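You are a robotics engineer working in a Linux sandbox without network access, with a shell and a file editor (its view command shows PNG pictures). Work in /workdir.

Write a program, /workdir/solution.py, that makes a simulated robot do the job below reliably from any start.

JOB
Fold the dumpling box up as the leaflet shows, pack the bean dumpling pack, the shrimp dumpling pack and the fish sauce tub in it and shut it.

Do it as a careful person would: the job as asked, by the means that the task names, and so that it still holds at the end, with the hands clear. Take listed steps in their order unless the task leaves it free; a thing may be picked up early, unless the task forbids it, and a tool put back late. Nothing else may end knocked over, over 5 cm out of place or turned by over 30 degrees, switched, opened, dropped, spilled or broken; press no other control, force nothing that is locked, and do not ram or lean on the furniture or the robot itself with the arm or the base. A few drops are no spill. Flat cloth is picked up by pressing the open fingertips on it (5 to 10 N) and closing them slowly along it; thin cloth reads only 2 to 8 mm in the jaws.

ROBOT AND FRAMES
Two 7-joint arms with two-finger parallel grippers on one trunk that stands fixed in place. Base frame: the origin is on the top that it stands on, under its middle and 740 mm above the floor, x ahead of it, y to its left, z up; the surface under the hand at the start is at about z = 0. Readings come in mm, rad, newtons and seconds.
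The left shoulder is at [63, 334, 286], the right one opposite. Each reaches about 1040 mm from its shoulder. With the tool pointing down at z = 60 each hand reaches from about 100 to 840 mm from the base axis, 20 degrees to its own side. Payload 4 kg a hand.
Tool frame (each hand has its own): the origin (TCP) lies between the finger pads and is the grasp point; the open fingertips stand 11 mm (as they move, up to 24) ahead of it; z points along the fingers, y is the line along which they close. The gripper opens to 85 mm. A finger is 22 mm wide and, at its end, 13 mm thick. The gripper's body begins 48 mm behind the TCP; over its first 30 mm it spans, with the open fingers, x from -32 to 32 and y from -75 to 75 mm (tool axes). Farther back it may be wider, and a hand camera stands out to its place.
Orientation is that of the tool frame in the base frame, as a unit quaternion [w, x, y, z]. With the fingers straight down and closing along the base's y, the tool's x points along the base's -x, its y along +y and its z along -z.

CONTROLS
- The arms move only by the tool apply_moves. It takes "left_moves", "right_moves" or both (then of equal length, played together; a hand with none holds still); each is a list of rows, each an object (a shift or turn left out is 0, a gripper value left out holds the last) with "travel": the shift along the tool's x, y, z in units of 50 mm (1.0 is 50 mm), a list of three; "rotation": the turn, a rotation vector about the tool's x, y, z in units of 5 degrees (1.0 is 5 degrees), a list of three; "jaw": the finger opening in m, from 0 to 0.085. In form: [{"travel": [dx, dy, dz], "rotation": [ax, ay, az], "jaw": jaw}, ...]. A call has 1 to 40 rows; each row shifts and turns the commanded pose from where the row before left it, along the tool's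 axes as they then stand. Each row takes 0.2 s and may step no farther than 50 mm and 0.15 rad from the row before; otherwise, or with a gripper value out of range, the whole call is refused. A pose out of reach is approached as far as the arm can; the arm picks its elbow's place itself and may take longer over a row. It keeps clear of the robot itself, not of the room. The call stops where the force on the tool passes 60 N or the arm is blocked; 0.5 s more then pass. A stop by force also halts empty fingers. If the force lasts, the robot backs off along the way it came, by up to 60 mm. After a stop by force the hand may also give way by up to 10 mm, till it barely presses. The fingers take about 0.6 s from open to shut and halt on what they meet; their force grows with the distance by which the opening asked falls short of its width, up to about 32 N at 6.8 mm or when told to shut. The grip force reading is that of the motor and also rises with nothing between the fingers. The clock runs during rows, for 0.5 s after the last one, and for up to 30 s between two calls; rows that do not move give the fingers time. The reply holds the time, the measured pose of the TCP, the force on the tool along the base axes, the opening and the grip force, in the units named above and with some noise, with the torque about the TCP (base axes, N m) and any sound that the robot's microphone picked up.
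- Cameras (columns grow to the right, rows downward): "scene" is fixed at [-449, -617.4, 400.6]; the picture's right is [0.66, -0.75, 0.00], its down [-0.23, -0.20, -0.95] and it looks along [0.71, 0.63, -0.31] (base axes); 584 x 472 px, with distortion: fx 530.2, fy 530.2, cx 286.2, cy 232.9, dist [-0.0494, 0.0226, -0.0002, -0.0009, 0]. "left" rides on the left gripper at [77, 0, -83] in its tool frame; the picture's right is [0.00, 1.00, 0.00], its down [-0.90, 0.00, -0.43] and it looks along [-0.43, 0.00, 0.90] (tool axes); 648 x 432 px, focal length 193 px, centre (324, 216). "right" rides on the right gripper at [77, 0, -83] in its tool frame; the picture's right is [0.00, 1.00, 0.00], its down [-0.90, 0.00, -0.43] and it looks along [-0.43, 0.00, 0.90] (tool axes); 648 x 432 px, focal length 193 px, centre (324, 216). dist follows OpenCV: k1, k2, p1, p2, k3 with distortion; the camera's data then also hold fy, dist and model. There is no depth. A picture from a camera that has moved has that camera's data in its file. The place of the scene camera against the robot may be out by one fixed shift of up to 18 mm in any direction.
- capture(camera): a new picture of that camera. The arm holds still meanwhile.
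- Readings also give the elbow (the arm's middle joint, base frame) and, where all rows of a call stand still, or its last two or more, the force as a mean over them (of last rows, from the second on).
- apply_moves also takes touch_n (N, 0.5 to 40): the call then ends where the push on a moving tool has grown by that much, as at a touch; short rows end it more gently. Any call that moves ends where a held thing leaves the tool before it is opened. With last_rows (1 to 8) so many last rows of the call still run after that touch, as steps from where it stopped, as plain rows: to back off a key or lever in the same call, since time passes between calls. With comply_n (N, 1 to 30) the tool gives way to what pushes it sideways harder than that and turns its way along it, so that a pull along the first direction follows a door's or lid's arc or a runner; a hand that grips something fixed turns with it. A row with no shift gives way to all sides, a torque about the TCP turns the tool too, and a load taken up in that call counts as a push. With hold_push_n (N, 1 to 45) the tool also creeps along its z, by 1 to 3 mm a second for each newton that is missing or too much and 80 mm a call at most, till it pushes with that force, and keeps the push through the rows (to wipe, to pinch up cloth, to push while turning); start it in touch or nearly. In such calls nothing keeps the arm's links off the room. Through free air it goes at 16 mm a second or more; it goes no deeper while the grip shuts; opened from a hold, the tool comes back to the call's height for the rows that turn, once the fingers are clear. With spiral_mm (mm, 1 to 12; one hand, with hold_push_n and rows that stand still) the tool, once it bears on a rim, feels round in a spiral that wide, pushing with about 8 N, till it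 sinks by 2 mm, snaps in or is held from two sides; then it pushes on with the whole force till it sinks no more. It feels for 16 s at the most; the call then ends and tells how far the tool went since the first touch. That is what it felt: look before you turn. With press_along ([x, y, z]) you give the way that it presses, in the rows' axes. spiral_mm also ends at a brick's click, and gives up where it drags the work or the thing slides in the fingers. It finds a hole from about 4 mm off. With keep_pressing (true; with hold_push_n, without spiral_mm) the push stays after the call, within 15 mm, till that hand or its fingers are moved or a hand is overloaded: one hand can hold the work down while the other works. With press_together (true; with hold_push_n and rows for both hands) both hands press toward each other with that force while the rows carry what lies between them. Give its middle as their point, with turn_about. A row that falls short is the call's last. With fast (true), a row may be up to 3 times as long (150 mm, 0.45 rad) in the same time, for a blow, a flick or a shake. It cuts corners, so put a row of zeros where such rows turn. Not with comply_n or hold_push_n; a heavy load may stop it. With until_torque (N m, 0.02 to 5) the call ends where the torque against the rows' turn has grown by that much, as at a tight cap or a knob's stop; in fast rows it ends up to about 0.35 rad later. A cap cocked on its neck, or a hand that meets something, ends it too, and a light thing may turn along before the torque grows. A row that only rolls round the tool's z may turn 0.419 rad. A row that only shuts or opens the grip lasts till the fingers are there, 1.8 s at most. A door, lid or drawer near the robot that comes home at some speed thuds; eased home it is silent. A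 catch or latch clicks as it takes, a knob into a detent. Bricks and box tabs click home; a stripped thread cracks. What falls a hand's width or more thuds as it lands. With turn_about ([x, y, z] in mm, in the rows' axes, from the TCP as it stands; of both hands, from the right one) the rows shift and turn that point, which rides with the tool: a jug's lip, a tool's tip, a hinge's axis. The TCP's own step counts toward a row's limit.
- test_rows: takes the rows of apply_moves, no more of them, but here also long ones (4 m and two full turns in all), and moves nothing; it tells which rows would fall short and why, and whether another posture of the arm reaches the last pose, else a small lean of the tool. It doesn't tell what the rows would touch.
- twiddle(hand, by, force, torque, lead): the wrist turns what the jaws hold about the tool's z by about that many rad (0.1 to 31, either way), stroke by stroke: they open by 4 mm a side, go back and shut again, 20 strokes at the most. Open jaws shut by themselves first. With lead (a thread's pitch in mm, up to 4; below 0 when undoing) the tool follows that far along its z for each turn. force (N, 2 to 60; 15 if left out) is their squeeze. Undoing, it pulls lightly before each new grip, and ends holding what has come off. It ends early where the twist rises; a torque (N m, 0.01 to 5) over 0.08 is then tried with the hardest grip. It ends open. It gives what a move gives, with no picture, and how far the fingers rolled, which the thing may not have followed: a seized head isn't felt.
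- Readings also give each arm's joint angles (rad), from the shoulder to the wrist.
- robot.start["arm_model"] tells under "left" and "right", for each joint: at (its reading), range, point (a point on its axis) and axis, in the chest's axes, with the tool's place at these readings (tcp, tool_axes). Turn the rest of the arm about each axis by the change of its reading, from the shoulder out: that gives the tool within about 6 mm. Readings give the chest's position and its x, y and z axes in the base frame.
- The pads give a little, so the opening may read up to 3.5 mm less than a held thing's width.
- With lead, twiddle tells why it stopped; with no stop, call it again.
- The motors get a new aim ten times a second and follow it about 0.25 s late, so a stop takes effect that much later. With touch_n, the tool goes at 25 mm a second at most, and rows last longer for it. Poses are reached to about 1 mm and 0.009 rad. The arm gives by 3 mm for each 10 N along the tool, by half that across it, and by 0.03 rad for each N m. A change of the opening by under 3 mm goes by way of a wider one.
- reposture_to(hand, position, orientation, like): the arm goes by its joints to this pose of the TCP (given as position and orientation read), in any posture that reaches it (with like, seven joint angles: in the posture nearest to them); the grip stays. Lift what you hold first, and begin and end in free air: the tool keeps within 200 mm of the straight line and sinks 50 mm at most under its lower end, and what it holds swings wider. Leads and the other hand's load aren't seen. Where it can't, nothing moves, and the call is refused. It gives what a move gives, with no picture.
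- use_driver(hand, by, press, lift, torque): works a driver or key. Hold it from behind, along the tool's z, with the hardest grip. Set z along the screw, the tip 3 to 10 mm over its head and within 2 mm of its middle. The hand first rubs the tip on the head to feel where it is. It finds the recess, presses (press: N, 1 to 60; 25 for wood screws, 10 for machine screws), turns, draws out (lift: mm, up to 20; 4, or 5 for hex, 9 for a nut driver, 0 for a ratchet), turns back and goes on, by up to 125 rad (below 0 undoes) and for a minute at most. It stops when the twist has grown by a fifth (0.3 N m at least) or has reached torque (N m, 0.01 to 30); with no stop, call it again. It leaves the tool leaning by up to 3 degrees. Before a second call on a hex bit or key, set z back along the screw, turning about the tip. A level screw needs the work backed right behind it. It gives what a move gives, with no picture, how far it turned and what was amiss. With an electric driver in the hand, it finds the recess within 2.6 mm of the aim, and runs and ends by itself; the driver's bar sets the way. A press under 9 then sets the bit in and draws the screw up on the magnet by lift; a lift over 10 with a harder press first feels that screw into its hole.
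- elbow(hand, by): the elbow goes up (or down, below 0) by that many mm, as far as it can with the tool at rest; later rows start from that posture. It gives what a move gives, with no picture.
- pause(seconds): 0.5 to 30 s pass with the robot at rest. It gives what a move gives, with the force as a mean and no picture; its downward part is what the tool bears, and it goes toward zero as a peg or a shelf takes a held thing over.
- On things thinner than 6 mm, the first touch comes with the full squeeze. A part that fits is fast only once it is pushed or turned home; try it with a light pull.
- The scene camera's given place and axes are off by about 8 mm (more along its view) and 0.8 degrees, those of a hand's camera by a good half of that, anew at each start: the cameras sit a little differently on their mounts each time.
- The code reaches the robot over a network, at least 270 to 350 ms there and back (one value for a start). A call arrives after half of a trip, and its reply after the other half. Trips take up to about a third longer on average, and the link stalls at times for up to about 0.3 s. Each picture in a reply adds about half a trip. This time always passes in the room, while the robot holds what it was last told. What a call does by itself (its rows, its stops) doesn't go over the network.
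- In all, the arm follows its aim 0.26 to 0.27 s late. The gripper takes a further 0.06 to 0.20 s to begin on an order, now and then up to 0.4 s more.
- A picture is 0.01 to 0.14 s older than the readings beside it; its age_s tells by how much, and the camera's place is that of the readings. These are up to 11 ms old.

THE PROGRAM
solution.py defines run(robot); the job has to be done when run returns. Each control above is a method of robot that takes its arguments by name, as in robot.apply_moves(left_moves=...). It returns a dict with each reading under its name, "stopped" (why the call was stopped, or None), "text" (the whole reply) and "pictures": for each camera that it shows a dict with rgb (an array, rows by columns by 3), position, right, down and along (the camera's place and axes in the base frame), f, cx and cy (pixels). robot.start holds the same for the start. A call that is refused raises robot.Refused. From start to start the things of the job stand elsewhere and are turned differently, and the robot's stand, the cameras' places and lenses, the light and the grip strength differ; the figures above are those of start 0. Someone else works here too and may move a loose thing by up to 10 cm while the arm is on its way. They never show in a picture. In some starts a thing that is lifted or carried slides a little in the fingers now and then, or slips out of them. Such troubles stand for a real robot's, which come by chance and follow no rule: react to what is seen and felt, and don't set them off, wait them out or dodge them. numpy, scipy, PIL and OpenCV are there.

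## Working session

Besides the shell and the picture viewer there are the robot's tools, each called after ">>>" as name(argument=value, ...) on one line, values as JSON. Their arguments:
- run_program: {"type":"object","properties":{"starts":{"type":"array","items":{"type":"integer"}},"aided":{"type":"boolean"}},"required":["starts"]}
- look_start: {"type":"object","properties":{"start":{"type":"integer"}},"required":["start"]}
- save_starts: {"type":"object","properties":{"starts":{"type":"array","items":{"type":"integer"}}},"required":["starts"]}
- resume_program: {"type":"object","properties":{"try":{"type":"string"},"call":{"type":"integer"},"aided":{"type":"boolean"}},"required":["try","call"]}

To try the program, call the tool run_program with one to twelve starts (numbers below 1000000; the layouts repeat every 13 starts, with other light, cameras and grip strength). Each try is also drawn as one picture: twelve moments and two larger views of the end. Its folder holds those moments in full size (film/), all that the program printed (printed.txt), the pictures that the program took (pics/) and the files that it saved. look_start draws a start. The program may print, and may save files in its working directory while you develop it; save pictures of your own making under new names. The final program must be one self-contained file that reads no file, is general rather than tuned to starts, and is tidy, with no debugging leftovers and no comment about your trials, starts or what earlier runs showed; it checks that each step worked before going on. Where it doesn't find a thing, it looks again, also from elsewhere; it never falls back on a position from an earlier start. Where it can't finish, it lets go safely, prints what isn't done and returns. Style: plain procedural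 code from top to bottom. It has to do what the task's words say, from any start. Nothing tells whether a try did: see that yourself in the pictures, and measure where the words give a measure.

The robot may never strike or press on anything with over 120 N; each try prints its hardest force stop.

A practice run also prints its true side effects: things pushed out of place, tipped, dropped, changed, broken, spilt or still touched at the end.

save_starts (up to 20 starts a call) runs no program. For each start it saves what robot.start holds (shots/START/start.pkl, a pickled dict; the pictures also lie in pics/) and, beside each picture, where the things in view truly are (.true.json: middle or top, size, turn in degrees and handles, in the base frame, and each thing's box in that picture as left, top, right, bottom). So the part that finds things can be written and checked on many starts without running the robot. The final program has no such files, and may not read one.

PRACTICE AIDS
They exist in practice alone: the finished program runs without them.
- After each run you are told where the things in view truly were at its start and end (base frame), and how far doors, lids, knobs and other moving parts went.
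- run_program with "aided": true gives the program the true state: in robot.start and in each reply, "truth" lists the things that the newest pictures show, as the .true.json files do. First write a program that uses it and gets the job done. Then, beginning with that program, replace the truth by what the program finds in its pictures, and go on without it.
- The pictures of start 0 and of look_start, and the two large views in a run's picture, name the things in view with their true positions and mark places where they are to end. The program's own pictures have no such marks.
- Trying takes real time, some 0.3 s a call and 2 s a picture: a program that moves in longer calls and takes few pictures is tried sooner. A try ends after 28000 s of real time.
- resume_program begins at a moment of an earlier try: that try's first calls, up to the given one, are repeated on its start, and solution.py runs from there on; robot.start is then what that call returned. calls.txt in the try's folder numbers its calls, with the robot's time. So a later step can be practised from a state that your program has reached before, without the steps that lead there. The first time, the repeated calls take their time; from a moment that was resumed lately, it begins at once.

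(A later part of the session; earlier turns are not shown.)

```bash
cd /workdir && cat src/c_vision.py src/f_shut.py src/y_run.py src/z_dev.py dev/build.py
```

```text
# ---------------------------------------------------------------- shapes

def rectangle(u0, u1, v0, v1):
    return [(u0, v0), (u1, v0), (u1, v1), (u0, v1)]


def blank_panels():
    """The flat blank: for each panel its parent, a point on its crease, the way outward from it and its outline."""
    panels = {'floor': (None, (0, 0), (1, 0), rectangle(-53.5, 53.5, -85.5, 85.5)),
              'front wall': ('floor', (-53.5, 0), (-1, 0), rectangle(-121.5, -53.5, -83.3, 83.3)),
              'back wall': ('floor', (53.5, 0), (1, 0), rectangle(53.5, 121.5, -83.3, 83.3)),
              'lid': ('back wall', (121.5, 0), (1, 0), rectangle(121.5, 226, -77.5, 77.5)),
              'tuck flap': ('lid', (226, 0), (1, 0), [(226, -72.5), (271, -72.5), (283, -67), (288, -55),
                                                      (288, 55), (283, 67), (271, 72.5), (226, 72.5)])}
    ear = [(55, 83.3), (119.5, 83.3), (118.5, 104), (103, 131.5), (55, 131.5)]
    wing = [(123.5, 77.5), (131, 98), (146, 119), (167, 137.5), (199.5, 137.5), (221.5, 77.5)]
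    inner = [(-51, 156), (51, 156), (48, 225.5), (-48, 225.5)]
    for side, s in SIGN.items():
        for name, parent, crease, outline in (('front ear', 'front wall', 83.3, np.multiply(ear, [-1, 1])),
                                              ('back ear', 'back wall', 83.3, ear), ('wing', 'lid', 77.5, wing),
                                              ('wall', 'floor', 85.5, rectangle(-53.5, 53.5, 85.5, 156)),
                                              ('inner wall', side + ' wall', 156, inner)):
            panels[f'{side} {name}'] = (parent, (0, s * crease), (0, s), np.multiply(outline, [1, s]))
    return panels


def box_faces(folds):
    """The panels in space, in the box's frame, with the given ones folded up."""
    frames, faces = {None: (np.eye(3), vec(0, 0, 1.5))}, []
    for name, (parent, crease, out, outline) in blank_panels().items():
        axes, origin = frames[parent]
        bend = rotation(*(folds.get(name, 0) * vec(out[1], -out[0], 0)))
        crease = vec(*crease, 0)
        axes, origin = frames[name] = axes @ bend, origin + axes @ (crease - bend @ crease)
        faces.append(np.c_[outline, np.zeros(len(outline))] @ axes.T + origin)
    return faces


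def placed(points, place):
    return np.c_[points[:, :2] @ turn(place[2]).T + place[:2], points[:, 2]]


# ---------------------------------------------------------------- pictures

def make_view(picture, hand):
    """Sorts a picture's pixels by colour, with the grey of the table and the wall as white point."""
    rgb = cv2.GaussianBlur(picture['rgb'].astype(np.float32), (0, 0), 0.7) + 6
    r, g, b = np.log(rgb).transpose(2, 0, 1)
    warm, leafy = r - b, g - (r + b) / 2
    bright = rgb.min(2) > np.percentile(rgb.min(2), 45)
    grey = bright & (warm <= np.percentile(warm[bright], 70))
    warm, leafy = warm - np.median(warm[grey]), leafy - np.median(leafy[grey])
    light = rgb.mean(2) / np.median(rgb.mean(2)[grey])
    lit = light > 0.22
    yellow, scarlet = lit & (warm > 0.8) & (leafy > 0.25), lit & (warm > 0.7) & (leafy < -0.3)
    green = (light > 0.08) & (leafy > 0.2) & ~yellow
    card = (light > 0.17) & (warm > 0.24) & (warm < 1.1) & (abs(leafy) < 0.16)
    return {'origin': np.array(picture['position'], float), 'f': picture['f'], 'centre': vec(picture['cx'], picture['cy']),
            'axes': np.array([picture['right'], picture['down'], picture['along']], float),
            'mount': MOUNT if hand == 'left' else np.zeros(6), 'light': light, 'card': card, 'green': green,
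            'plain': (light > 0.42) & ~(card | green | yellow | scarlet), 'bean dumpling pack': yellow, 'shrimp dumpling pack': scarlet}


def project(view, points, mount=None):
    mount = view['mount'] if mount is None else mount
    ray = ((points - view['origin']) @ view['axes'].T - mount[:3]) @ rotation(*mount[3:])
    return view['centre'] + view['f'] * ray[..., :2] / np.maximum(ray[..., 2:], 5)


def sample(image, pixels):
    return map_coordinates(image.astype(np.float32), [pixels[..., 1], pixels[..., 0]], order=1)


def from_above(view, image, xs, ys, z):
    """The image as it lies on the level plane at height z, with x along the rows' index and y along the columns'."""
    return sample(image, project(view, np.stack(np.broadcast_arrays(xs[:, None], ys, z), -1)))


def silhouette(view, faces, place, scale=1):
    canvas = np.zeros(np.array(view['card'].shape) // scale, np.uint8)
    pixels = (project(view, placed(np.vstack(faces), place)) + 0.5) / scale - 0.5
    for corners in np.split(np.round(8 * pixels).astype(np.int32), np.cumsum([len(face) for face in faces])[:-1]):
        cv2.fillConvexPoly(canvas, corners, 1, shift=3)
    return canvas


def search(view, faces, guess, reach, step):
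    """Tries a grid of places and gives the one whose silhouette best covers the card."""
    votes = view['card'].astype(np.float32) - view['plain']
    votes = cv2.resize(votes, None, fx=0.25, fy=0.25, interpolation=cv2.INTER_AREA)
    grid = np.meshgrid(*(np.arange(-r, r + 1, s) for r, s in zip(reach, step)))
    places = np.stack(grid, -1).reshape(-1, 3) + guess
    return max(places, key=lambda place: cv2.sumElems(votes * silhouette(view, faces, place, 4))[0])


def outline_points(view, faces, place):
    """Points on the faces' edges that lie on the silhouette, where the picture's colours are clear."""
    points = np.vstack([np.linspace(a, b, 2 + int(np.linalg.norm(b - a) / 4))
                        for face in faces for a, b in zip(face, np.roll(face, 1, 0))])
    pixels = project(view, placed(points, place))
    shape = cv2.morphologyEx(silhouette(view, faces, place), cv2.MORPH_CLOSE, np.ones((5, 5)))
    clear = cv2.erode((view['light'] > 0.3).astype(np.uint8), np.ones((5, 5)), borderValue=0)
    return points[(sample(cv2.distanceTransform(shape, cv2.DIST_L2, 3), pixels) < 1.6) & (sample(clear, pixels) > 0.5)]


def fit(views, faces, place, calibrate=False):
    """Lays the outline on the card's edge. Gives the place and the share of the outline that was found."""
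    masks = [cv2.morphologyEx(view['card'].astype(np.uint8), cv2.MORPH_CLOSE, np.ones((3, 3))) for view in views]
    gaps = [cv2.distanceTransform(1 - mask, cv2.DIST_L2, 5) - cv2.distanceTransform(mask, cv2.DIST_L2, 5) + mask - 0.5
            for mask in masks]
    guess = np.r_[place, 0, MOUNT[:6 * calibrate]]
    for slack in (4, 1.5, 0.7):
        points = [outline_points(view, faces, guess[:3]) for view in views]
        if sum(map(len, points)) < 20:
            return guess[:3], 0

        def misses(p):
            mount = p[4:] if calibrate else None
            return np.concatenate([sample(gap, project(view, placed(on, p), mount)) - p[3]
                                   for view, gap, on in zip(views, gaps, points)])

        def costs(p):
            return np.r_[slack * np.arctan(misses(p) / slack), 6 * p[3], p[4:7] / 3, p[7:] * 3]

        guess = least_squares(costs, guess, jac=lambda p: slopes(costs, p), max_nfev=25).x
    if calibrate:
        MOUNT[:] = guess[4:]
    return guess[:3], np.mean(abs(misses(guess)) < 1.5)


def slopes(function, at_values):
    steps = 0.1 * np.eye(len(at_values))
    return np.transpose([(function(at_values + step) - function(at_values - step)) / 0.2 for step in steps])


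def spot_box(view, guess, reach=(112, 112, 30)):
    """The box's place as folded so far, or None. It is searched for more widely where it isn't at the guess."""
    faces = box_faces(FOLDS)
    place, share = fit([view], faces, guess)
    if share < 0.75:
        wide = search(view, faces, guess, reach, (16, 16, 10))
        place, share = max((place, share), fit([view], faces, wide), key=lambda found: found[1])
    return place if share > 0.5 else None


def panel_angle(view, name, angles):
    """The angle of that panel with which the box's silhouette fits the picture best."""
    votes = view['card'].astype(np.float32) - view['plain']
    scores = [np.sum(votes * silhouette(view, box_faces({**FOLDS, name: angle}), BOX)) for angle in angles]
    trace('angle', name, angles[np.argmax(scores)], np.array(scores) - max(scores))  #DEV
    return angles[np.argmax(scores)]


def spot_pack(view, name, xs, ys, z):
    """A pack is told by the colour of the band across its middle, which has green wrapper beside it."""
    band = (from_above(view, view[name], xs, ys, z - 3) > 0.5).astype(np.uint8)
    ends = np.array([(u, v, z - 3) for u in (-28, -23, 23, 28) for v in range(-18, 19, 6)])
    best, best_share = None, 0.35
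    for contour in cv2.findContours(cv2.morphologyEx(band, cv2.MORPH_CLOSE, np.ones((7, 7))), cv2.RETR_EXTERNAL, cv2.CHAIN_APPROX_NONE)[0]:
        (j, i), size, angle = cv2.minAreaRect(contour)
        place = vec(xs[0] + PITCH * i, ys[0] + PITCH * j, 90 * (size[1] > size[0]) - angle)
        share = sample(view['green'], project(view, placed(ends, place))).mean()
        if 18 < PITCH * min(size) < 44 and 40 < PITCH * max(size) < 72 and share > best_share:
            best, best_share = place, share
    trace(name, best, best_share)  #DEV
    return best


def spot_tub(view, xs, ys, z):
    """The tub's lid is a bright, lettered disc with a darker ring all round it."""
    light, radius = from_above(view, view['light'], xs, ys, z), ITEMS['fish sauce tub'][0] / 2

    def circle(r):
        shifts = [np.float32([[1, 0, -r * sin(angle) / PITCH], [0, 1, -r * cos(angle) / PITCH]]) for angle in range(0, 360, 20)]
        return np.array([cv2.warpAffine(light, shift, light.shape[::-1]) for shift in shifts])

    rim, ring = circle(radius - 3), circle(radius + 3)
    brightness = np.maximum(np.median(rim, 0), 0.01)
    letters = cv2.blur(light, (11, 11)) / brightness
    drops = np.sort(np.minimum((rim - ring) / brightness, 0.3), 0)
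    score = drops[1:].mean(0) * (drops[2] > 0.02) * (np.sort(rim, 0)[2] > 0.75 * brightness)
    score *= (brightness > 0.75) * (letters > 0.5) * (letters < 0.97)
    score *= (xs[:, None] < STATE['wall'] - LEAFLET[0]) | (ys > LEAFLET[1])
    i, j = np.unravel_index(np.argmax(score), score.shape)
    trace('tub', xs[i], ys[j], score[i, j], brightness[i, j], letters[i, j], drops[2, i, j])  #DEV
    if score[i, j] < 0.13:
        return None
    peak = np.argwhere(score > 0.85 * score[i, j])
    i, j = peak[np.linalg.norm(peak - [i, j], axis=1) < 4].mean(0)
    return vec(xs[0] + PITCH * i, ys[0] + PITCH * j, 0)


def spot_item(view, name, middle, reach, z=ITEM_HEIGHT):
    """The place of an item whose top is at height z and within that reach of the middle, or None."""
    xs, ys = (np.arange(value - reach - 40, value + reach + 40, PITCH) for value in middle[:2])
    return spot_tub(view, xs, ys, z) if 'tub' in name else spot_pack(view, name, xs, ys, z)


# ---------------------------------------------------------------- shutting

def steady_box(hand, lean):
    """Pinches the front wall from the side, so that the hand is out of the lid's way."""
    pose = tip_at(-53.5, SIGN[hand] * 48, 51, SIGN[hand] * 270, 0, SIGN[hand] * lean)
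    go(hand, [at(-90, SIGN[hand] * 170, 200, spin) for spin in (AIM[hand][3], SIGN[hand] * 270)] + [backed(pose, 80)], jaw=40)
    go(hand, pose, step=20)
    grip(hand, 0)
    require(gap(hand) > 1, 'the front wall could not be gripped')


def release_box(hand):
    grip(hand, 30)
    go(hand, backed(AIM[hand], 90), rest=0)


def slide_box(off_wall, *hands):
    forward = STATE['wall'] - 54 - off_wall - BOX[0]
    move({hand: moved(AIM[hand], x=forward) for hand in hands}, step=15)
    BOX[0] += forward


def crease_wing(hand):
    """Sweeps a wing forward and presses it flat on the lid, against the wall, so that it stays square to the lid."""
    s, holder = SIGN[hand], OTHER[hand]

    def behind(angle, off=0, z=108):
        normal, radius = vec(cos(angle), s * sin(angle), 0), np.interp(angle, [0, 180], [46, 32])
        hinge = vec(np.interp(angle, [0, 40], [68, 53.5]), s * 77.5, z)
        return touching(hinge + radius * vec(-sin(angle), s * cos(angle), 0) + (1 + off) * normal, normal,
                        FORWARD[hand], np.interp(angle, [60, 180], [-12, -25]), s * 23)

    beside = at(-60, s * 150, 210, FORWARD[hand])
    go(hand, [at(-60, s * 180, 210, AIM[hand][3]), beside], rest=0)
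    FOLDS[hand + ' wing'] = 100
    for _ in range(3):
        slide_box(80, holder)
        go(hand, [moved(behind(0, 12, 190), y=s * 40), moved(behind(0, 12), y=s * 30)], jaw=0)
        go(hand, [behind(0, 10)] + [behind(angle) for angle in range(10, 91, 10)], step=10)
        slide_box(-1, hand, holder)
        go(hand, [behind(angle) for angle in range(100, 171, 10)] + [behind(178, 2)], step=10, rest=0)
        bear(hand, (1, 0, 0), 6, 2, 8)
        go(hand, [behind(angle, 4) for angle in (160, 140, 120, 100)] + [behind(90, 30), behind(90, 40, 170)], step=20, rest=0)
        slide_box(0, holder)
        go(hand, beside, jaw=85)
        if panel_angle(look(hand), hand + ' wing', range(0, 101, 20)) > 50:
            return
    raise RuntimeError(f'the {hand} wing would not stay folded')


def crease_wings():
    go('right', [vec(300, -200, 330, -180, 0, 0), vec(STATE['wall'] - 170, BOX[1] - 190, 300, -225, 0, 0)], rest=0)
    go('left', at(-40, 180, 210, 300), rest=0)
    steady_box('right', 15)
    crease_wing('left')
    steady_box('left', 35)
    release_box('right')
    crease_wing('right')


def lid_spot(v, lid, along, tuck=0, down=0):
    """A spot so far along the lid and down the tuck flap, on their outside, when they stand at these angles."""
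    u, z = vec(53.5, 68) + turn(lid) @ (vec(0, along) + turn(tuck) @ vec(1, down))
    return vec(u, v, z)


def on_lid(lid, off=0):
    normal = vec(cos(lid), 0, sin(lid))
    return touching(lid_spot(25, lid, 78) + off * normal, normal, 360, -16, 20)


def on_tuck(lid, tuck, off=0):
    normal = vec(cos(lid + tuck), 0, sin(lid + tuck))
    return touching(lid_spot(-20, lid, 104.5, tuck, 48) + off * normal, normal, 0, np.interp(lid + tuck, [20, 98], [-12, -22]), -25)


def crease_tuck_flap():
    """Pinches the tuck flap and bends it forward, not so far that it loses the spring that will hold the lid."""
    def pinching(tuck, back=0, tilt=None):
        frame = rotation(0, 7 - tuck if tilt is None else tilt, 0) @ axes(vec(0, 0, 0, -90, 0, -28))
        return backed(pose_of(at(*lid_spot(-15, -7, 104.5, tuck, 34) + [8, 0, 0])[:3], frame, -90), TIP + back)

    slide_box(85, 'left')
    go('right', [at(-20, -170, 260, spin, 0, -15) for spin in (AIM['right'][3], -90)], rest=0)
    for jaw in (60, 85):
        go('right', pinching(15, 60, -20), jaw=jaw)
        go('right', pinching(15, 0, -20))
        go('right', pinching(22), jaw=0, rest=4)
        if gap('right') > 1:
            break
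    require(gap('right') > 1, 'the tuck flap could not be gripped')
    go('right', [pinching(tuck) for tuck in range(25, 66, 5)], step=10)
    go('right', [pinching(tuck) for tuck in (50, 40, 28)], rest=0)
    grip('right', 30)
    go('right', pinching(28, 55), rest=0)


def round_hinge(radius, elevation):
    """The right fingertips on a circle about the lid's hinge. Any card that lies inside it clears the front wall."""
    normal = vec(-cos(elevation), 0, sin(elevation))
    return touching(vec(53.5, -20, 68) + radius * normal, normal, 0, -22, -25)


def shut_lid():
    """One finger curls the tuck flap in behind the front wall while another brings the lid down."""
    go('right', [moved(on_tuck(-11, 31, 12), -10, -10, 45), on_tuck(-11, 31, 12)], jaw=0)
    go('right', [on_tuck(*angles) for angles in ((-7, 29), (12, 39), (21, 52), (22, 75))], step=8)
    slide_box(0, 'left', 'right')
    release_box('left')
    go('right', [round_hinge(112, 44), round_hinge(100, 42), round_hinge(98, 36), round_hinge(97, 30)], step=6)
    go('left', [at(-40, 190, 220, spin, 0, 20) for spin in (270, 360)] + [moved(on_lid(36, 6), y=50, z=60), on_lid(36, 6)], jaw=0)
    elevations = (25, 20, 15, 11)
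    move({'left': [on_lid(66 - elevation) for elevation in elevations],
          'right': [round_hinge(97, elevation) for elevation in elevations]}, step=5)
    go('left', on_lid(68), step=3)
    shift('right', -60, -30, 10, rest=0)
    go('left', [on_lid(lid) for lid in (72, 78, 84, 88, 91)], step=4)
    go('left', on_lid(85, 8), step=5, rest=0)
    go('left', backed(AIM['left'], 70), rest=0)
    go('right', at(-150, -190, 240, -45), rest=0)
    FOLDS.update({'lid': 90, 'tuck flap': 90})
    require(panel_angle(look_at_box(), 'lid', range(30, 91, 5)) >= 80, 'the lid did not stay shut')


# ---------------------------------------------------------------- the job

def withdraw():
    """Lowers an item that is still held, opens the jaws and draws both hands back."""
    for hand in SIGN:
        try:
            AIM[hand] = measured(hand)
            if gap(hand) > 35 and STATE['reply'][hand + '_grasp_force'] > 15:
                shift(hand, z=20 - AIM[hand][2], step=5, touch_n=3)
            grip(hand, min(gap(hand) + 20, 85))
            go(hand, moved(backed(AIM[hand], 50), z=40), step=10, touch_n=10)
        except (RuntimeError, STATE['robot'].Refused):
            print(f'The {hand} hand could not be drawn back.')


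def run(robot):
    STATE.update(robot=robot, reply=robot.start, clicks=0)
    plan = [('find the blank and bring it to the wall', [get_ready, find_blank, feel_wall, clear_blank, drag_blank]),
            ('raise the back and front walls', [crease_back_ears, raise_back_wall, raise_front_wall, fold_front_ears]),
            ('lock the side walls', [fold_sides]),
            ('pack the three items', [pack_items]),
            ('shut the lid', [crease_wings, crease_tuck_flap, shut_lid])]
    for number, (_, steps) in enumerate(plan):
        try:
            for step in steps:
                mark(step.__name__)  #DEV
                step()
        except (RuntimeError, robot.Refused) as fault:
            print(f'Stopped: {fault}. Not done:', '; '.join(name for name, _ in plan[number:]))
            mark('fault')  #DEV
            withdraw()
            return
    print('The box is folded, packed and shut.')


import pickle, inspect, os
np.set_printoptions(precision=1, suppress=True, linewidth=200)
DEV = {'n': 0, 'truth': {}, 'jaw': {'left': 85, 'right': 85}}
def log(*a): open('log.txt', 'a').write(' '.join(map(str, a)) + '\n')
def where(): return '/'.join(f.function for f in inspect.stack()[::-1] if f.filename == inspect.stack()[0].filename and f.function not in ('run', 'where', 'trace_call', 'call', 'move', 'go', 'shift', 'trace_picture', 'look', 'check_way', 'do_job', '<module>', '<listcomp>'))
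def true_state(r):
    T = {t['name'].replace('dumpling box ', ''): t for t in r.get('truth') or []}
    DEV['truth'].update(T); b = T.get('dumpling box')
    ab = lambda n: ''.join(w[0] for w in n.split())
    return ' '.join('%s=%.0f' % (ab(n), t['now']) for n, t in sorted(T.items()) if abs(t.get('now', 0)) > 1) + (' B%s y%.0f t%.0f' % (np.array(b['centre']), wrap(b['yaw'] + 90), b['tilt']) if b else '')
def note(r): return [l[:110] for l in r['text'].split('\n') if not l.startswith(('left_', 'right_', 'chest', 'clock', 'left joints', 'right joints', 'hardest', 'stops so'))] or ''
def trace_call(control):
    r = STATE['reply']; DEV['n'] += 1; out = []
    for h, p in DEV.pop('moving', {}).items():
        m = measured(h); j = np.degrees(r[h + '_joint angles']); d = SIGN[h] * (180 - j[6] - j[0] + j[2] - j[4] * cos(j[5])) - p[3]
        if abs(d) > 50 and not r['stopped']: log('SPIN', h, d, j)
        out.append('| %s %s e%s F%s g%.1f' % (h[0], np.r_[turn(-BOX[2]) @ (m[:2] - BOX[:2]), m[2]], (m - p)[:3], force(h), gap(h)) + (' ELB%s' % vec(*r[h + '_elbow']) if r[h + '_elbow'][0] > STATE.get('wall', 450) - 130 else ''))
    log('#%d t%.0f' % (DEV['n'], r['clock']), where(), true_state(r), *out, note(r))
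def trace_picture(r):
    DEV['n'] += 1; true_state(r); its = [(n[:4], t['centre'], t['yaw'], t.get('tilt')) for t in r.get('truth') or [] for n in [t['name']] if n in ITEMS and 'pack' in where()]
    pickle.dump((r, dict(FOLDS), BOX.copy(), MOUNT.copy(), where()), open('p%03d.pkl' % DEV['n'], 'wb'))
    log('#%d PIC' % DEV['n'], where(), *its)
def check_way(ways, poses, jaw):
    DEV['moving'] = dict(zip(ways, poses[-1]))
    for h, way in zip(ways, poses.transpose(1, 0, 2)):
        d = np.array([wrist_from_shoulder(h, p)[0] for p in way]); x = max(backed(p, 310)[0] for p in way); wall = STATE.get('wall', 450)
        if x > wall - 80 or d.min() < 262 or d.max() > 730: log('WRIST', where(), h, way[-1], 'x %.0f d %.0f..%.0f' % (x, d.min(), d.max()))
def trace(*a): log('  >>', *a)
def mark(name):
    keep = {k: v for k, v in STATE.items() if k not in ('robot', 'reply')}; keep['packed'] = list(PACKED)
    pickle.dump((keep, dict(AIM), BOX.copy(), dict(FOLDS), MOUNT.copy()), open('state_%03d.pkl' % DEV['n'], 'wb')); log('MARK', DEV['n'], name)
def restore(robot, path):
    keep, aim, box, folds, mount = pickle.loads(path)
    PACKED[:] = keep.pop('packed', [])
    STATE.update(keep, robot=robot, reply=robot.start, clicks=0); AIM.update(aim); BOX[:] = box; FOLDS.update(folds); MOUNT[:] = mount
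    if 'left_position' not in robot.start: call('pause', seconds=0.5)
def drops(*F):
    F = list(F); real = set_down
    def fake(place, level, lean, width):
        f = F.pop(0) if F and place[0] > 300 else None
        if f is None: return real(place, level, lean, width)
        end = moved(grasp_pose(place, level, 0, lean, width), z=85 - level)
        go('left', AIM['left'] + f * (end - AIM['left'])); log('DROP', f); grip('left', width + 6); go('left', end)
    globals()['set_down'] = fake
"""build.py [final] | [RUN_DIR MARK body]"""
import sys, glob, re, ast
parts = sorted(glob.glob('/workdir/src/[a-y]_*.py'))
s = ''.join(open(p).read() for p in parts)
if sys.argv[1:] == ['final']:
    s = ''.join(l for l in s.splitlines(True) if not l.rstrip().endswith('#DEV'))
else:
    s += open('/workdir/src/z_dev.py').read()
    if len(sys.argv) == 2: s += '\ndef run(robot):\n    STATE.update(robot=robot, reply=robot.start, clicks=0)\n    try:\n        %s\n    except RuntimeError as e: print("FAULT", e)\n    mark("end")\n' % sys.argv[1]
    if len(sys.argv) > 2:
        d = sorted(glob.glob('/workdir/runs/' + sys.argv[1] + '*'))[0]; n = int(sys.argv[2])
        s += '\ndef run(robot):\n    restore(robot, %r); DEV["n"] = %d\n    try:\n        %s\n    except RuntimeError as e: print("FAULT", e)\n    mark("end")\n' % (open('%s/state_%03d.pkl' % (d, n), 'rb').read(), n, sys.argv[3])
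        print(d.split('/')[-1], [l for l in open(d + '/calls.txt') if l.split()[0] == str(n)])
ast.parse(s); open('/workdir/solution.py', 'w').write(s)
```

```bash
cd /workdir && cat dev/sl.sh dev/lg.sh dev/ti.py dev/mkdrop.py; cat tmp/feas2.py; dev/sl.sh 063_start1094 225 344 200
```

```text
#!/bin/bash
# short log for the packing / lid part
awk -v a=$2 -v b=$3 '/^#/{n=substr($1,2)+0} n>=a && n<=b' /workdir/runs/$1/log.txt | sed -E 's/(lbe|lfe|liw|low|lwt|rbe|rfe|riw|row|rwt)=[0-9]+ //g; s/(bw|fw)=(89|90|91) //g; s/\. /  /g; s/\.\]/]/g; s/ +/ /g; s/\[ /[/g; s/ \]/]/g; s/ t[0-9]+ [a-z_/]*\/([a-z_]+) / \1 /; s/; the commanded pose.*//; s/np.float64//g; s/([0-9]\.[0-9]{2})[0-9]+/\1/g' | cut -c1-${4:-230}
#!/bin/bash
# dev/lg.sh RUN from to : log lines between call numbers, compact
awk -v a=$2 -v b=$3 '/^#/{n=substr($1,2)+0} n>=a && n<=b' /workdir/runs/$1/log.txt | sed -E 's/\. /  /g; s/\.\]/]/g; s/ +/ /g; s/\[ /[/g; s/ \]/]/g; s/ t[0-9]+ [a-z_/]*\/([a-z_]+\/?[a-z_]*) / \1 /' | cut -c1-${4:-190}
exec(open('/workdir/dev/tv.py').read())
import pickle, glob, plan
TR=[]
def trace(*a): TR.append(a)
def pic(f):
    r,folds,box,mount,w=pickle.load(open(f,'rb')); h,p=list(r['pictures'].items())[0]
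    FOLDS.clear(); FOLDS.update(folds); BOX[:]=box; MOUNT[:]=mount
    return p,make_view(p,h),r.get('truth'),w
import pickle,subprocess,sys
plan=eval(sys.argv[1])
T={tuple(round(x) for x in pickle.load(open(f'/workdir/shots/{s}/start.pkl','rb'))['left_position']+pickle.load(open(f'/workdir/shots/{s}/start.pkl','rb'))['right_position']):d for s,d in plan.items()}
subprocess.run(['python3','/workdir/dev/build.py'])
open('/workdir/solution.py','a').write('''
_run = run
def run(robot):
    T = %r
    drops(*T[min(T, key=lambda k: np.linalg.norm(np.r_[robot.start['left_position'], robot.start['right_position']] - k))])
    _run(robot)
''' % T)
exec(open('/workdir/dev/ti.py').read())
exec(open('/workdir/src/b_motion.py').read())
exec(open('/workdir/src/e_pack.py').read())
FOLDS['front wall']=90
for w in (500,450):
    STATE['wall']=w; BOX[:]=w-54,345+1.1*(500-w),0
    C=[vec(180,-90,180),vec(220,110,230),vec(w-130,BOX[1]-175,320)]
    for p in [*np.linspace(C[0],C[1],5)[1:],*np.linspace(C[1],C[2],6)[1:]]:
        out=''
        for n,yaws in (('bean dumpling pack',p[2]+vec(-20,0,20,70,90,110)),('fish sauce tub',[0])):
            for yaw in yaws:
                g=choose_grasp(n,{n:vec(*p[:2],wrap(yaw,180))}); out+=' %3d/%d'%g[1:] if g else '   --  '
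        print(w,p,out)
#225 find_items B[395 398 1] y0 t0 | l [-223.7 -489.9 237.8] e[-1.1 0.1 -2.2] F[-0.1 0.2 -0] g85.2 
#226 PIC pack_items/pack_item/find_items ('bean', [230.0, 123.0, 9.0], 59.0, 0) ('shri', [121.0, -166.0, 9.0], -157.0, 0) ('fish', [9.0, -230.0, 9.0], -99.0, 0)
 >> bean dumpling pack [232 123.6 60.3] 0.72
 >> shrimp dumpling pack [120.4 -164.5 22.6] 1.0
 >> tub 10.0 -228.0 0.24 1.01 0.87 0.12
 >> grasp ((-40.54), (10.95), array([233.7, 122.6, 20.4, -29.7, 6.1, -3.5]), -7, 70)
 >> grasp ((-40.54), (10.95), array([233.7, 122.6, 20.4, -29.7, 6.1, -3.5]), -7, 70)
#227 pick_up B[395 398 1] y0 t0 | l [-149.9 -283.3 119] e[-1 -0.1 -0.7] F[0.3 0.7 -0.1] g85.2 
#228 PIC pack_items/pack_item/pick_up ('bean', [230.0, 123.0, 9.0], 59.0, 0) ('shri', [121.0, -166.0, 9.0], -157.0, 0) ('fish', [9.0, -230.0, 9.0], -99.0, 0)
 >> bean dumpling pack [229 124.2 60.3] 1.0
 >> shrimp dumpling pack None 0.35
 >> tub 82.03 -26.44 -0.0 0.01 96.17 -0.51
 >> grasp ((-39.93), (11.56), array([230.6, 123.2, 20.4, -29.7, 6.1, -3.5]), -7, 70)
#229 pick_up B[395 398 1] y0 t0 | l [-157.9 -279.1 64.1] e[0 0.2 -1] F[-0.1 -0.1 -1] g85.2 
#230 pick_up B[395 398 1] y0 t0 | l [-162.3 -276 20.7] e[0.4 0.6 0.3] F[0.2 0.1 -0.3] g85.2 
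#231 grip B[395 398 1] y0 t0 | l [-162.4 -275.9 21.1] e[0.1 0.4 0.6] F[-0.1 -0 0.4] g70.2 
#232 pick_up B[395 398 1] y0 t0 | l [-157.2 -280.4 79.6] e[-1.1 -0.6 -0.7] F[-0.2 -0 -0] g70.2 
#233 pick_up B[395 398 1] y0 t0 | l [-212.7 -489.6 129.2] e[-0.1 0.4 -0.8] F[-0.2 -0.3 -0.4] g70.2 
#234 put_aside B[395 398 1] y0 t0 | l [-212.4 -489.8 129.9] e[0.2 0.2 -0.1] F[0.1 0.7 -0.1] g70.2 
#235 set_down B[395 398 1] y0 t0 | l [-199.8 -629.5 104.7] e[0.5 0.4 -0.7] F[0.4 -0.5 -0.6] g70.2 
#236 set_down B[395 398 1] y0 t0 | l [-200.2 -630 34.2] e[0.1 -0.1 -0.2] F[-1.1 0.4 -0.8] g70.2 
#237 set_down B[395 398 1] y0 t0 | l [-199.8 -630 26.8] e[0.5 -0.1 6.4] F[0.5 -0.2 -0.7] g70.2 ['stopped in row 5 (left hand): the force on the tool changed by as much as was asked
#238 grip B[395 398 1] y0 t0 | l [-199.8 -630 26.8] e[0 0 0] F[-0.2 -0.1 0.2] g82.1 
#239 set_down B[395 398 1] y0 t0 | l [-199.9 -629.6 105.4] e[0.4 0.3 -0] F[0.3 0.4 -0.4] g82.1 
#240 put_aside B[395 398 1] y0 t0 | l [-213.2 -489.6 201.4] e[-0.6 0.4 1.4] F[0.4 -0.7 -0.1] g82.1 
#241 pack_item B[395 398 1] y0 t0 | l [-83.2 -191.7 230.2] e[-10 -16.4 0.2] F[-0.3 0.2 -0.1] g82.1 
#242 pack_item B[395 398 1] y0 t0 
#243 lies_in_box llw=1 B[395 398 1] y0 t0 | l [-27.4 0.6 171.6] e[-2.4 0.6 1.6] F[0.2 0.1 -0.5] g85.1 
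#244 PIC pack_items/pack_item/lies_in_box ('bean', [191.0, -230.0, 9.0], 90.0, 0) ('shri', [121.0, -166.0, 9.0], -157.0, 0) ('fish', [9.0, -230.0, 9.0], -99.0, 0)
 >> bean dumpling pack None 0.35
#245 lies_in_box llw=1 B[395 398 1] y0 t0 | l [-36.6 0.3 170] e[-1.6 0.3 0] F[0.2 -0.2 -0.4] g85.1 
#246 PIC pack_items/pack_item/lies_in_box ('bean', [191.0, -230.0, 9.0], 90.0, 0) ('shri', [121.0, -166.0, 9.0], -157.0, 0) ('fish', [9.0, -230.0, 9.0], -99.0, 0)
 >> bean dumpling pack None 0.35
#247 pack_item B[395 398 1] y0 t0 | l [-73.3 -176.5 230.4] e[0 -1.2 0.4] F[-0.3 -1 0] g85.1 
#248 find_items B[395 398 1] y0 t0 | l [-201.4 -600.2 240.4] e[0.9 -0.3 0.4] F[0.2 -0.4 0.4] g85.1 
#249 PIC pack_items/pack_item/find_items ('bean', [191.0, -230.0, 9.0], 90.0, 0) ('shri', [121.0, -166.0, 9.0], -157.0, 0) ('fish', [9.0, -230.0, 9.0], -99.0, 0)
 >> bean dumpling pack [192 -230 -90] 0.99
 >> shrimp dumpling pack [120.5 -165.8 22.8] 0.96
 >> tub 10.0 -228.0 0.18 1.02 0.88 0.04
 >> grasp ((-28.53), (22.96), array([193.9, -230 , 20.4, 0 , 7 , 0]), -7, 70)
 >> grasp ((-28.53), (22.96), array([193.9, -230 , 20.4, 0 , 7 , 0]), -7, 70)
#250 pick_up B[395 398 1] y0 t0 | l [-184.7 -630.7 119.9] e[1.4 -0.8 0.2] F[-0.1 -0.5 -0.3] g85.1 
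#251 PIC pack_items/pack_item/pick_up ('bean', [191.0, -230.0, 9.0], 90.0, 0) ('shri', [121.0, -166.0, 9.0], -157.0, 0) ('fish', [9.0, -230.0, 9.0], -99.0, 0)
 >> bean dumpling pack [190 -230 -90] 0.96
 >> shrimp dumpling pack [121.6 -166.2 23.2] 1.0
 >> tub 42.0 -380.0 -0.0 0.01 62.95 -0.44
 >> grasp ((-28.46), (23.03), array([191.9, -230 , 20.4, 0 , 7 , 0]), -7, 70)
#252 pick_up B[395 398 1] y0 t0 | l [-193.6 -630 65.3] e[1.2 -0.1 0.2] F[-0.2 -0.2 -0.2] g85.1 
#253 pick_up B[395 398 1] y0 t0 | l [-200.6 -630.2 20.3] e[-0.3 -0.3 -0.1] F[-0.1 -0.2 0] g85.1 
#254 grip B[395 398 1] y0 t0 | l [-200.5 -630.3 20.7] e[-0.1 -0.3 0.3] F[-0.1 0 0.4] g69.9 
#255 pick_up B[395 398 1] y0 t0 | l [-192.1 -630.2 80.1] e[1 -0.1 0] F[-0.2 0.2 0.2] g69.9 
#256 pick_up B[395 398 1] y0 t0 | l [-212.6 -489.8 129.5] e[0 0.2 -0.5] F[0 0.6 -0.6] g69.9 
#257 put_aside B[395 398 1] y0 t0 | l [-212.6 -489.7 130] e[0 0.3 0] F[0.2 0.7 -0.7] g69.9 
#258 set_down B[395 398 1] y0 t0 | l [-199.2 -628.9 104.8] e[1.1 1 -0.6] F[-0.2 -0.5 -0.3] g69.9 
#259 set_down B[395 398 1] y0 t0 | l [-200.5 -630.6 33.5] e[-0.2 -0.7 -0.9] F[0.2 0 -0.6] g69.9 
#260 set_down B[395 398 1] y0 t0 | l [-200.6 -631.5 20.9] e[-0.3 -1.6 0.5] F[-0.1 0.8 1.1] g69.9 ['stopped in row 7 (left hand): the force on the tool changed by as much as was asked
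#261 grip B[395 398 1] y0 t0 | l [-200.5 -631.5 20.8] e[0.1 0 -0.1] F[-0.1 0.1 0.1] g81.8 
#262 set_down B[395 398 1] y0 t0 | l [-200.5 -630 105.9] e[-0.2 -0.1 0.5] F[0.8 0.4 -0.5] g81.8 
#263 put_aside B[395 398 1] y0 t0 | l [-211.7 -490.6 200.6] e[0.9 -0.6 0.6] F[1.7 -0.7 -0.1] g81.8 
#264 pack_item B[395 398 1] y0 t0 | l [-81.5 -192.3 229.9] e[-8.3 -17 -0.1] F[-1.1 -0.1 0.4] g81.8 
#265 pack_item B[395 398 1] y0 t0 
#266 lies_in_box llw=1 B[395 398 1] y0 t0 | l [-26.4 0.5 170.1] e[-1.4 0.5 0.1] F[0.2 0.8 -0.3] g84.9 
#267 PIC pack_items/pack_item/lies_in_box ('bean', [191.0, -232.0, 9.0], 90.0, 0) ('shri', [121.0, -166.0, 9.0], -157.0, 0) ('fish', [9.0, -230.0, 9.0], -99.0, 0)
 >> bean dumpling pack None 0.35
#268 lies_in_box llw=1 B[395 398 1] y0 t0 | l [-35.1 0.1 170.7] e[-0.1 0.1 0.7] F[-0.2 0.5 0.2] g84.9 
#269 PIC pack_items/pack_item/lies_in_box ('bean', [191.0, -232.0, 9.0], 90.0, 0) ('shri', [121.0, -166.0, 9.0], -157.0, 0) ('fish', [9.0, -230.0, 9.0], -99.0, 0)
 >> bean dumpling pack None 0.35
#270 pack_item B[395 398 1] y0 t0 | l [-72.7 -175.8 230.5] e[0.6 -0.5 0.5] F[0.2 -0.2 -0.7] g84.9 
#271 find_items B[395 398 1] y0 t0 | l [-122.2 -290.1 240.6] e[1 -0.4 0.6] F[0.2 0.2 0.1] g84.9 
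#272 PIC pack_items/pack_item/find_items ('bean', [191.0, -232.0, 9.0], 90.0, 0) ('shri', [121.0, -166.0, 9.0], -157.0, 0) ('fish', [9.0, -230.0, 9.0], -99.0, 0)
 >> bean dumpling pack [191 -230 -90] 0.65
 >> shrimp dumpling pack None 0.35
 >> tub -180.0 -430.0 0.0 0.01 137.82 0.0
 >> grasp ((-27.67), (23.82), array([192.9, -230 , 20.4, 0 , 7 , 0]), -7, 70)
 >> grasp ((-27.67), (23.82), array([192.9, -230 , 20.4, 0 , 7 , 0]), -7, 70)
#273 pick_up B[395 398 1] y0 t0 | l [-186.5 -629.5 119.6] e[0.6 0.4 -0.1] F[0.6 -0.6 0.1] g84.9 
#274 PIC pack_items/pack_item/pick_up ('bean', [191.0, -232.0, 9.0], 90.0, 0) ('shri', [121.0, -166.0, 9.0], -157.0, 0) ('fish', [9.0, -230.0, 9.0], -99.0, 0)
 >> bean dumpling pack [189 -232 -90] 0.99
 >> shrimp dumpling pack [121.6 -166 23.2] 1.0
 >> tub 41.0 -380.0 -0.0 0.01 62.70 -0.33
 >> grasp ((-30.17), (21.32), array([190.9, -232 , 20.4, 0 , 7 , 0]), -7, 70)
#275 pick_up B[395 398 1] y0 t0 | l [-194.2 -631.5 65.8] e[1.6 0.4 0.7] F[0.1 -0.3 -0.7] g84.9 
#276 pick_up B[395 398 1] y0 t0 | l [-201.3 -631.7 20.6] e[-0 0.2 0.2] F[0 -0 -0.6] g84.9 
#277 grip B[395 398 1] y0 t0 | l [-201.2 -631.8 21] e[0.1 0 0.5] F[0.3 -0 0.2] g69.9 
#278 pick_up B[395 398 1] y0 t0 | l [-193.1 -632.3 79.1] e[0.8 -0.5 -1.1] F[0.1 -0.1 -0.1] g69.9 
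#279 pick_up B[395 398 1] y0 t0 | l [-212.9 -488.6 129.9] e[-0.3 1.4 -0.1] F[-0.3 0.1 -0.9] g69.9 
#280 put_aside B[395 398 1] y0 t0 | l [-212.9 -490.2 130.7] e[-0.3 -0.2 0.7] F[-0.3 -0.5 -0.4] g69.9 
#281 set_down B[395 398 1] y0 t0 | l [-270.8 -539.8 106.7] e[-0.2 0.4 1.3] F[-0.2 -0.3 -0.9] g69.9 
#282 set_down B[395 398 1] y0 t0 | l [-270.1 -540.8 37.9] e[0.5 -0.7 3.5] F[0.3 2.2 8.5] g69.9 
#283 set_down B[395 398 1] y0 t0 | l [-270.2 -541.1 38.1] e[0.4 -1 17.7] F[0.1 0.7 1.1] g69.9 ['stopped in row 2 (left hand): the force on the tool changed by as much as was asked
#284 grip B[395 398 1] y0 t0 | l [-270.1 -541.1 38.1] e[0.1 0 0] F[0.1 0.1 0.1] g82.2 
#285 set_down B[395 398 1] y0 t0 | l [-270 -540.3 106.1] e[0.6 -0.2 0.7] F[-0.5 -0.1 -0.4] g82.2 
#286 put_aside B[395 398 1] y0 t0 | l [-212.2 -488.8 198.8] e[0.4 1.2 -1.2] F[-0.2 0.5 -0.2] g82.2 
#287 pack_item B[395 398 1] y0 t0 | l [-80.4 -191.8 227.8] e[-7.2 -16.5 -2.2] F[-0.2 0.6 0.3] g82.2 
#288 pack_item B[395 398 1] y0 t0 
#289 lies_in_box llw=1 B[395 398 1] y0 t0 | l [-25.7 2.1 168.6] e[-0.7 2.1 -1.4] F[0.4 0.7 -0.2] g85.0 
#290 PIC pack_items/pack_item/lies_in_box ('bean', [122.0, -141.0, 26.0], 90.0, 0) ('shri', [121.0, -166.0, 9.0], -157.0, 0) ('fish', [9.0, -230.0, 9.0], -99.0, 0)
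 >> bean dumpling pack None 0.35
#291 lies_in_box llw=1 B[395 398 1] y0 t0 | l [-34.1 0.1 168] e[0.9 0.1 -2] F[0.3 -0.1 -0.1] g85.0 
#292 PIC pack_items/pack_item/lies_in_box ('bean', [122.0, -141.0, 26.0], 90.0, 0) ('shri', [121.0, -166.0, 9.0], -157.0, 0) ('fish', [9.0, -230.0, 9.0], -99.0, 0)
 >> bean dumpling pack None 0.35
#293 pack_item B[395 398 1] y0 t0 | l [-74 -176 229.7] e[-0.7 -0.7 -0.3] F[0.4 -1 0.3] g85.0 
#294 find_items B[395 398 1] y0 t0 | l [-122.1 -290.3 238.8] e[1.1 -0.6 -1.2] F[-0.3 -0.1 -0.6] g85.0 
#295 find_items B[395 398 1] y0 t0 
#296 PIC pack_items/pack_item/find_items ('bean', [122.0, -141.0, 26.0], 90.0, 0) ('shri', [121.0, -166.0, 9.0], -157.0, 0) ('fish', [9.0, -230.0, 9.0], -99.0, 0)
 >> bean dumpling pack [118 -156 -90] 0.76
 >> shrimp dumpling pack None 0.35
 >> tub -180.0 -430.0 0.0 0.01 0.0 0.0
 >> grasp (-3.10, (32.52), array([118 , -151.6, 24.9, 270 , 0 , 13]), 13, 54)
 >> grasp (-3.10, (32.52), array([118 , -151.6, 24.9, 270 , 0 , 13]), 13, 54)
#297 pick_up B[395 398 1] y0 t0 | l [-211.5 -490.9 168.8] e[63.1 38.2 46.5] F[1.3 0.3 -0.9] g85.0 
#298 pick_up B[395 398 1] y0 t0 
#299 PIC pack_items/pack_item/pick_up ('bean', [122.0, -141.0, 26.0], 90.0, 0) ('shri', [121.0, -166.0, 9.0], -157.0, 0) ('fish', [9.0, -230.0, 9.0], -99.0, 0)
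 >> bean dumpling pack [121 -153 -90] 0.69
 >> shrimp dumpling pack None 0.35
 >> tub -32.0 -306.0 -0.0 0.01 24.61 -0.27
 >> grasp (-3.10, (35.23), array([121 , -148.6, 24.9, 270 , 0 , 13]), 13, 54)
#300 pick_up B[395 398 1] y0 t0 | l [-271.3 -539.6 67.3] e[0.2 -0.9 -1.4] F[0 -0.3 -0.7] g85.0 
#301 pick_up B[395 398 1] y0 t0 | l [-271.8 -549.3 25.6] e[-0.3 -0.5 0.7] F[-0 0.2 -0.2] g85.0 
#302 grip B[395 398 1] y0 t0 | l [-272.2 -549.4 26.2] e[-0.6 -0.4 1] F[-0.7 -0.1 2.1] g76.1 
#303 pick_up B[395 398 1] y0 t0 | l [-271.6 -534.8 83.5] e[0 0.7 -0.1] F[-0.1 0.3 0.3] g85.2 
#304 pick_up B[395 398 1] y0 t0 | l [-212.6 -488.7 130.1] e[0 1.3 0.1] F[0.5 0.2 0.1] g85.2 
#305 pack_item B[395 398 1] y0 t0 | l [-72.7 -174.3 227.9] e[0.6 1 -2.1] F[0.3 0.1 -0.2] g85.2 
#306 lies_in_box llw=1 B[395 398 1] y0 t0 | l [-25.4 1.5 167.1] e[-0.4 1.5 -2.9] F[0.3 0.6 -0.8] g85.2 
#307 PIC pack_items/pack_item/lies_in_box ('bean', [127.0, -142.0, 26.0], 87.0, 0) ('shri', [124.0, -168.0, 9.0], -162.0, 0) ('fish', [9.0, -230.0, 9.0], -99.0, 0)
 >> bean dumpling pack None 0.35
#308 lies_in_box llw=1 B[395 398 1] y0 t0 | l [-35.8 -0.1 168.5] e[-0.8 -0.1 -1.5] F[0.1 -0.4 -0.1] g85.2 
#309 PIC pack_items/pack_item/lies_in_box ('bean', [127.0, -142.0, 26.0], 87.0, 0) ('shri', [124.0, -168.0, 9.0], -162.0, 0) ('fish', [9.0, -230.0, 9.0], -99.0, 0)
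 >> bean dumpling pack None 0.35
#310 pack_item B[395 398 1] y0 t0 | l [-72.2 -175.7 229.6] e[1.1 -0.4 -0.4] F[-0.6 -0.3 0.4] g85.2 
#311 find_items B[395 398 1] y0 t0 | l [-230.5 -540.6 240] e[2 -0.6 0] F[0.3 0.1 -0.1] g85.2 
#312 find_items B[395 398 1] y0 t0 
#313 PIC pack_items/pack_item/find_items ('bean', [127.0, -142.0, 26.0], 87.0, 0) ('shri', [124.0, -168.0, 9.0], -162.0, 0) ('fish', [9.0, -230.0, 9.0], -99.0, 0)
 >> bean dumpling pack [127.9 -142.9 85.9] 1.0
 >> shrimp dumpling pack None 0.35
 >> tub 10.0 -228.0 0.27 0.96 0.88 0.16
 >> grasp (-0.10, (41.56), array([128.1, -140.5, 24.1, 265.9, 0.5, 7]), 7, 54)
 >> grasp (-0.10, (41.56), array([128.1, -140.5, 24.1, 265.9, 0.5, 7]), 7, 54)
#314 pick_up B[395 398 1] y0 t0 | l [-262.5 -529.2 124.1] e[1 -0.8 0.7] F[-0.7 -0.2 -0.3] g85.2 
#315 PIC pack_items/pack_item/pick_up ('bean', [127.0, -142.0, 26.0], 87.0, 0) ('shri', [124.0, -168.0, 9.0], -162.0, 0) ('fish', [9.0, -230.0, 9.0], -99.0, 0)
 >> bean dumpling pack [124.9 -152.9 -90] 0.75
 >> shrimp dumpling pack None 0.35
 >> tub -22.06 -292.85 0.0 0.01 25.26 -0.08
 >> grasp (-0.10, (44.77), array([124.9, -150.5, 24.1, 270 , 0 , 7]), 7, 54)
#316 pick_up B[395 398 1] y0 t0 | l [-267.3 -546 69.2] e[0.3 -0.9 0.4] F[-0 -0.2 -0.7] g85.2 
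#317 pick_up B[395 398 1] y0 t0 | l [-267.3 -550.7 23.9] e[0.2 -0.1 -0.2] F[0 -0.5 -0.1] g85.2 
#318 grip B[395 398 1] y0 t0 | l [-267.2 -551 24.9] e[0.2 -0.4 0.9] F[-0.5 0.2 1.1] g75.4 
#319 pick_up B[395 398 1] y0 t0 | l [-267.3 -543.4 82.9] e[0.1 0.1 -1] F[-0.2 -0.1 -0] g85.1 
#320 pick_up B[395 398 1] y0 t0 | l [-212.1 -490.1 129.7] e[0.5 -0.1 -0.3] F[0 0.3 0.1] g85.1 
#321 pack_item B[395 398 1] y0 t0 | l [-73.8 -173.7 227.2] e[-0.5 1.6 -2.8] F[0 0 0.4] g85.1 
#322 lies_in_box llw=1 B[395 398 1] y0 t0 | l [-25.8 1.1 165.9] e[-0.8 1.1 -4.1] F[0.7 0.8 -0.3] g85.1 
#323 PIC pack_items/pack_item/lies_in_box ('bean', [132.0, -143.0, 26.0], 85.0, 0) ('shri', [129.0, -169.0, 9.0], -164.0, 0) ('fish', [9.0, -230.0, 9.0], -99.0, 0)
 >> bean dumpling pack None 0.35
#324 lies_in_box llw=1 B[395 398 1] y0 t0 | l [-35.7 -0.4 168.4] e[-0.7 -0.4 -1.6] F[0.3 -0.1 -0.1] g85.1 
#325 PIC pack_items/pack_item/lies_in_box ('bean', [132.0, -143.0, 26.0], 85.0, 0) ('shri', [129.0, -169.0, 9.0], -164.0, 0) ('fish', [9.0, -230.0, 9.0], -99.0, 0)
 >> bean dumpling pack None 0.35
#326 pack_item B[395 398 1] y0 t0 | l [-72.9 -175.1 230.8] e[0.4 0.2 0.8] F[0.2 -0.4 0.3] g85.1 
#327 find_items B[395 398 1] y0 t0 | l [-220.5 -490.1 240] e[2.1 -0.1 0] F[-0.3 -0.3 -0.2] g85.1 
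#328 PIC pack_items/pack_item/find_items ('bean', [132.0, -143.0, 26.0], 85.0, 0) ('shri', [129.0, -169.0, 9.0], -164.0, 0) ('fish', [9.0, -230.0, 9.0], -99.0, 0)
 >> bean dumpling pack [130 -140.2 85] 1.0
 >> shrimp dumpling pack None 0.35
 >> tub 10.0 -228.0 0.23 1.01 0.86 0.13
 >> grasp (-0.10, (39.65), array([130.2, -137.9, 24.1, 265 , 0.6, 7]), 7, 54)
 >> grasp (-0.10, (39.65), array([130.2, -137.9, 24.1, 265 , 0.6, 7]), 7, 54)
#329 pick_up B[395 398 1] y0 t0 | l [-260.4 -525.9 122.6] e[0.8 -0.1 -0.8] F[-0.4 -0.1 -0.8] g85.1 
#330 PIC pack_items/pack_item/pick_up ('bean', [132.0, -143.0, 26.0], 85.0, 0) ('shri', [129.0, -169.0, 9.0], -164.0, 0) ('fish', [9.0, -230.0, 9.0], -99.0, 0)
 >> bean dumpling pack [129.4 -154.5 82.9] 0.77
 >> shrimp dumpling pack None 0.35
 >> tub -19.97 -290.21 0.0 0.01 26.57 -0.02
 >> grasp (-0.10, (40.03), array([129.7, -152.2, 24.1, 262.9, 0.9, 6.9]), 7, 54)
#331 pick_up B[395 398 1] y0 t0 | l [-261.2 -547.1 68.1] e[1 -0.3 -0.7] F[0 -0.5 -0.9] g85.1 
#332 pick_up B[395 398 1] y0 t0 | l [-262 -552.7 24.1] e[0.7 -0.4 -0] F[-0 -0.1 0.2] g85.1 
#333 grip B[395 398 1] y0 t0 | l [-261.9 -553 25] e[0.5 -0.6 0.9] F[-0.3 0.2 2.2] g76.0 
#334 pick_up B[395 398 1] y0 t0 | l [-260.9 -545.7 83.5] e[0.7 -0.5 -0.2] F[-0.1 0 0.5] g85.2 
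#335 pick_up B[395 398 1] y0 t0 | l [-212.8 -489.7 129.4] e[-0.2 0.3 -0.6] F[0.1 0.2 0.1] g85.2 
#336 pack_item B[395 398 1] y0 t0 | l [-75.5 -173.6 228.7] e[-2.2 1.7 -1.3] F[0 -0.4 0.2] g85.2 
#337 lies_in_box llw=1 B[395 398 1] y0 t0 | l [-28.9 1.2 166.8] e[-3.9 1.2 -3.2] F[0.2 0.2 -0.3] g85.2 
#338 PIC pack_items/pack_item/lies_in_box ('bean', [136.0, -146.0, 26.0], 82.0, 0) ('shri', [132.0, -172.0, 9.0], -169.0, 0) ('fish', [9.0, -230.0, 9.0], -99.0, 0)
 >> bean dumpling pack None 0.35
#339 lies_in_box llw=1 B[395 398 1] y0 t0 | l [-37.5 0.6 169.4] e[-2.5 0.7 -0.6] F[-0.3 -0.1 0.1] g85.2 
#340 PIC pack_items/pack_item/lies_in_box ('bean', [136.0, -146.0, 26.0], 82.0, 0) ('shri', [132.0, -172.0, 9.0], -169.0, 0) ('fish', [9.0, -230.0, 9.0], -99.0, 0)
 >> bean dumpling pack None 0.35
MARK 340 fault
#341 grip llw=1 B[395 398 1] y0 t0 | l [-37.5 0.6 169.5] e[0 0 0.1] F[0.1 0.1 0] g85.2 
#342 t904 withdraw llw=1 B[395 398 1] y0 t0 | l [-46.4 1.3 258.4] e[-0.8 0.7 -0.4] F[-0.2 0.1 0] g85.2 
#343 grip llw=1 B[395 398 1] y0 t0 | r [-61.9 -939.4 326.1] e[0 0 0] F[-0.2 -0.1 -0.2] g60.2 
#344 t911 withdraw llw=1 B[395 398 1] y0 t0 | r [-62.2 -939.9 416.3] e[-0.1 -0.4 0.2] F[0.1 0.1 0.1] g60.2 
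```

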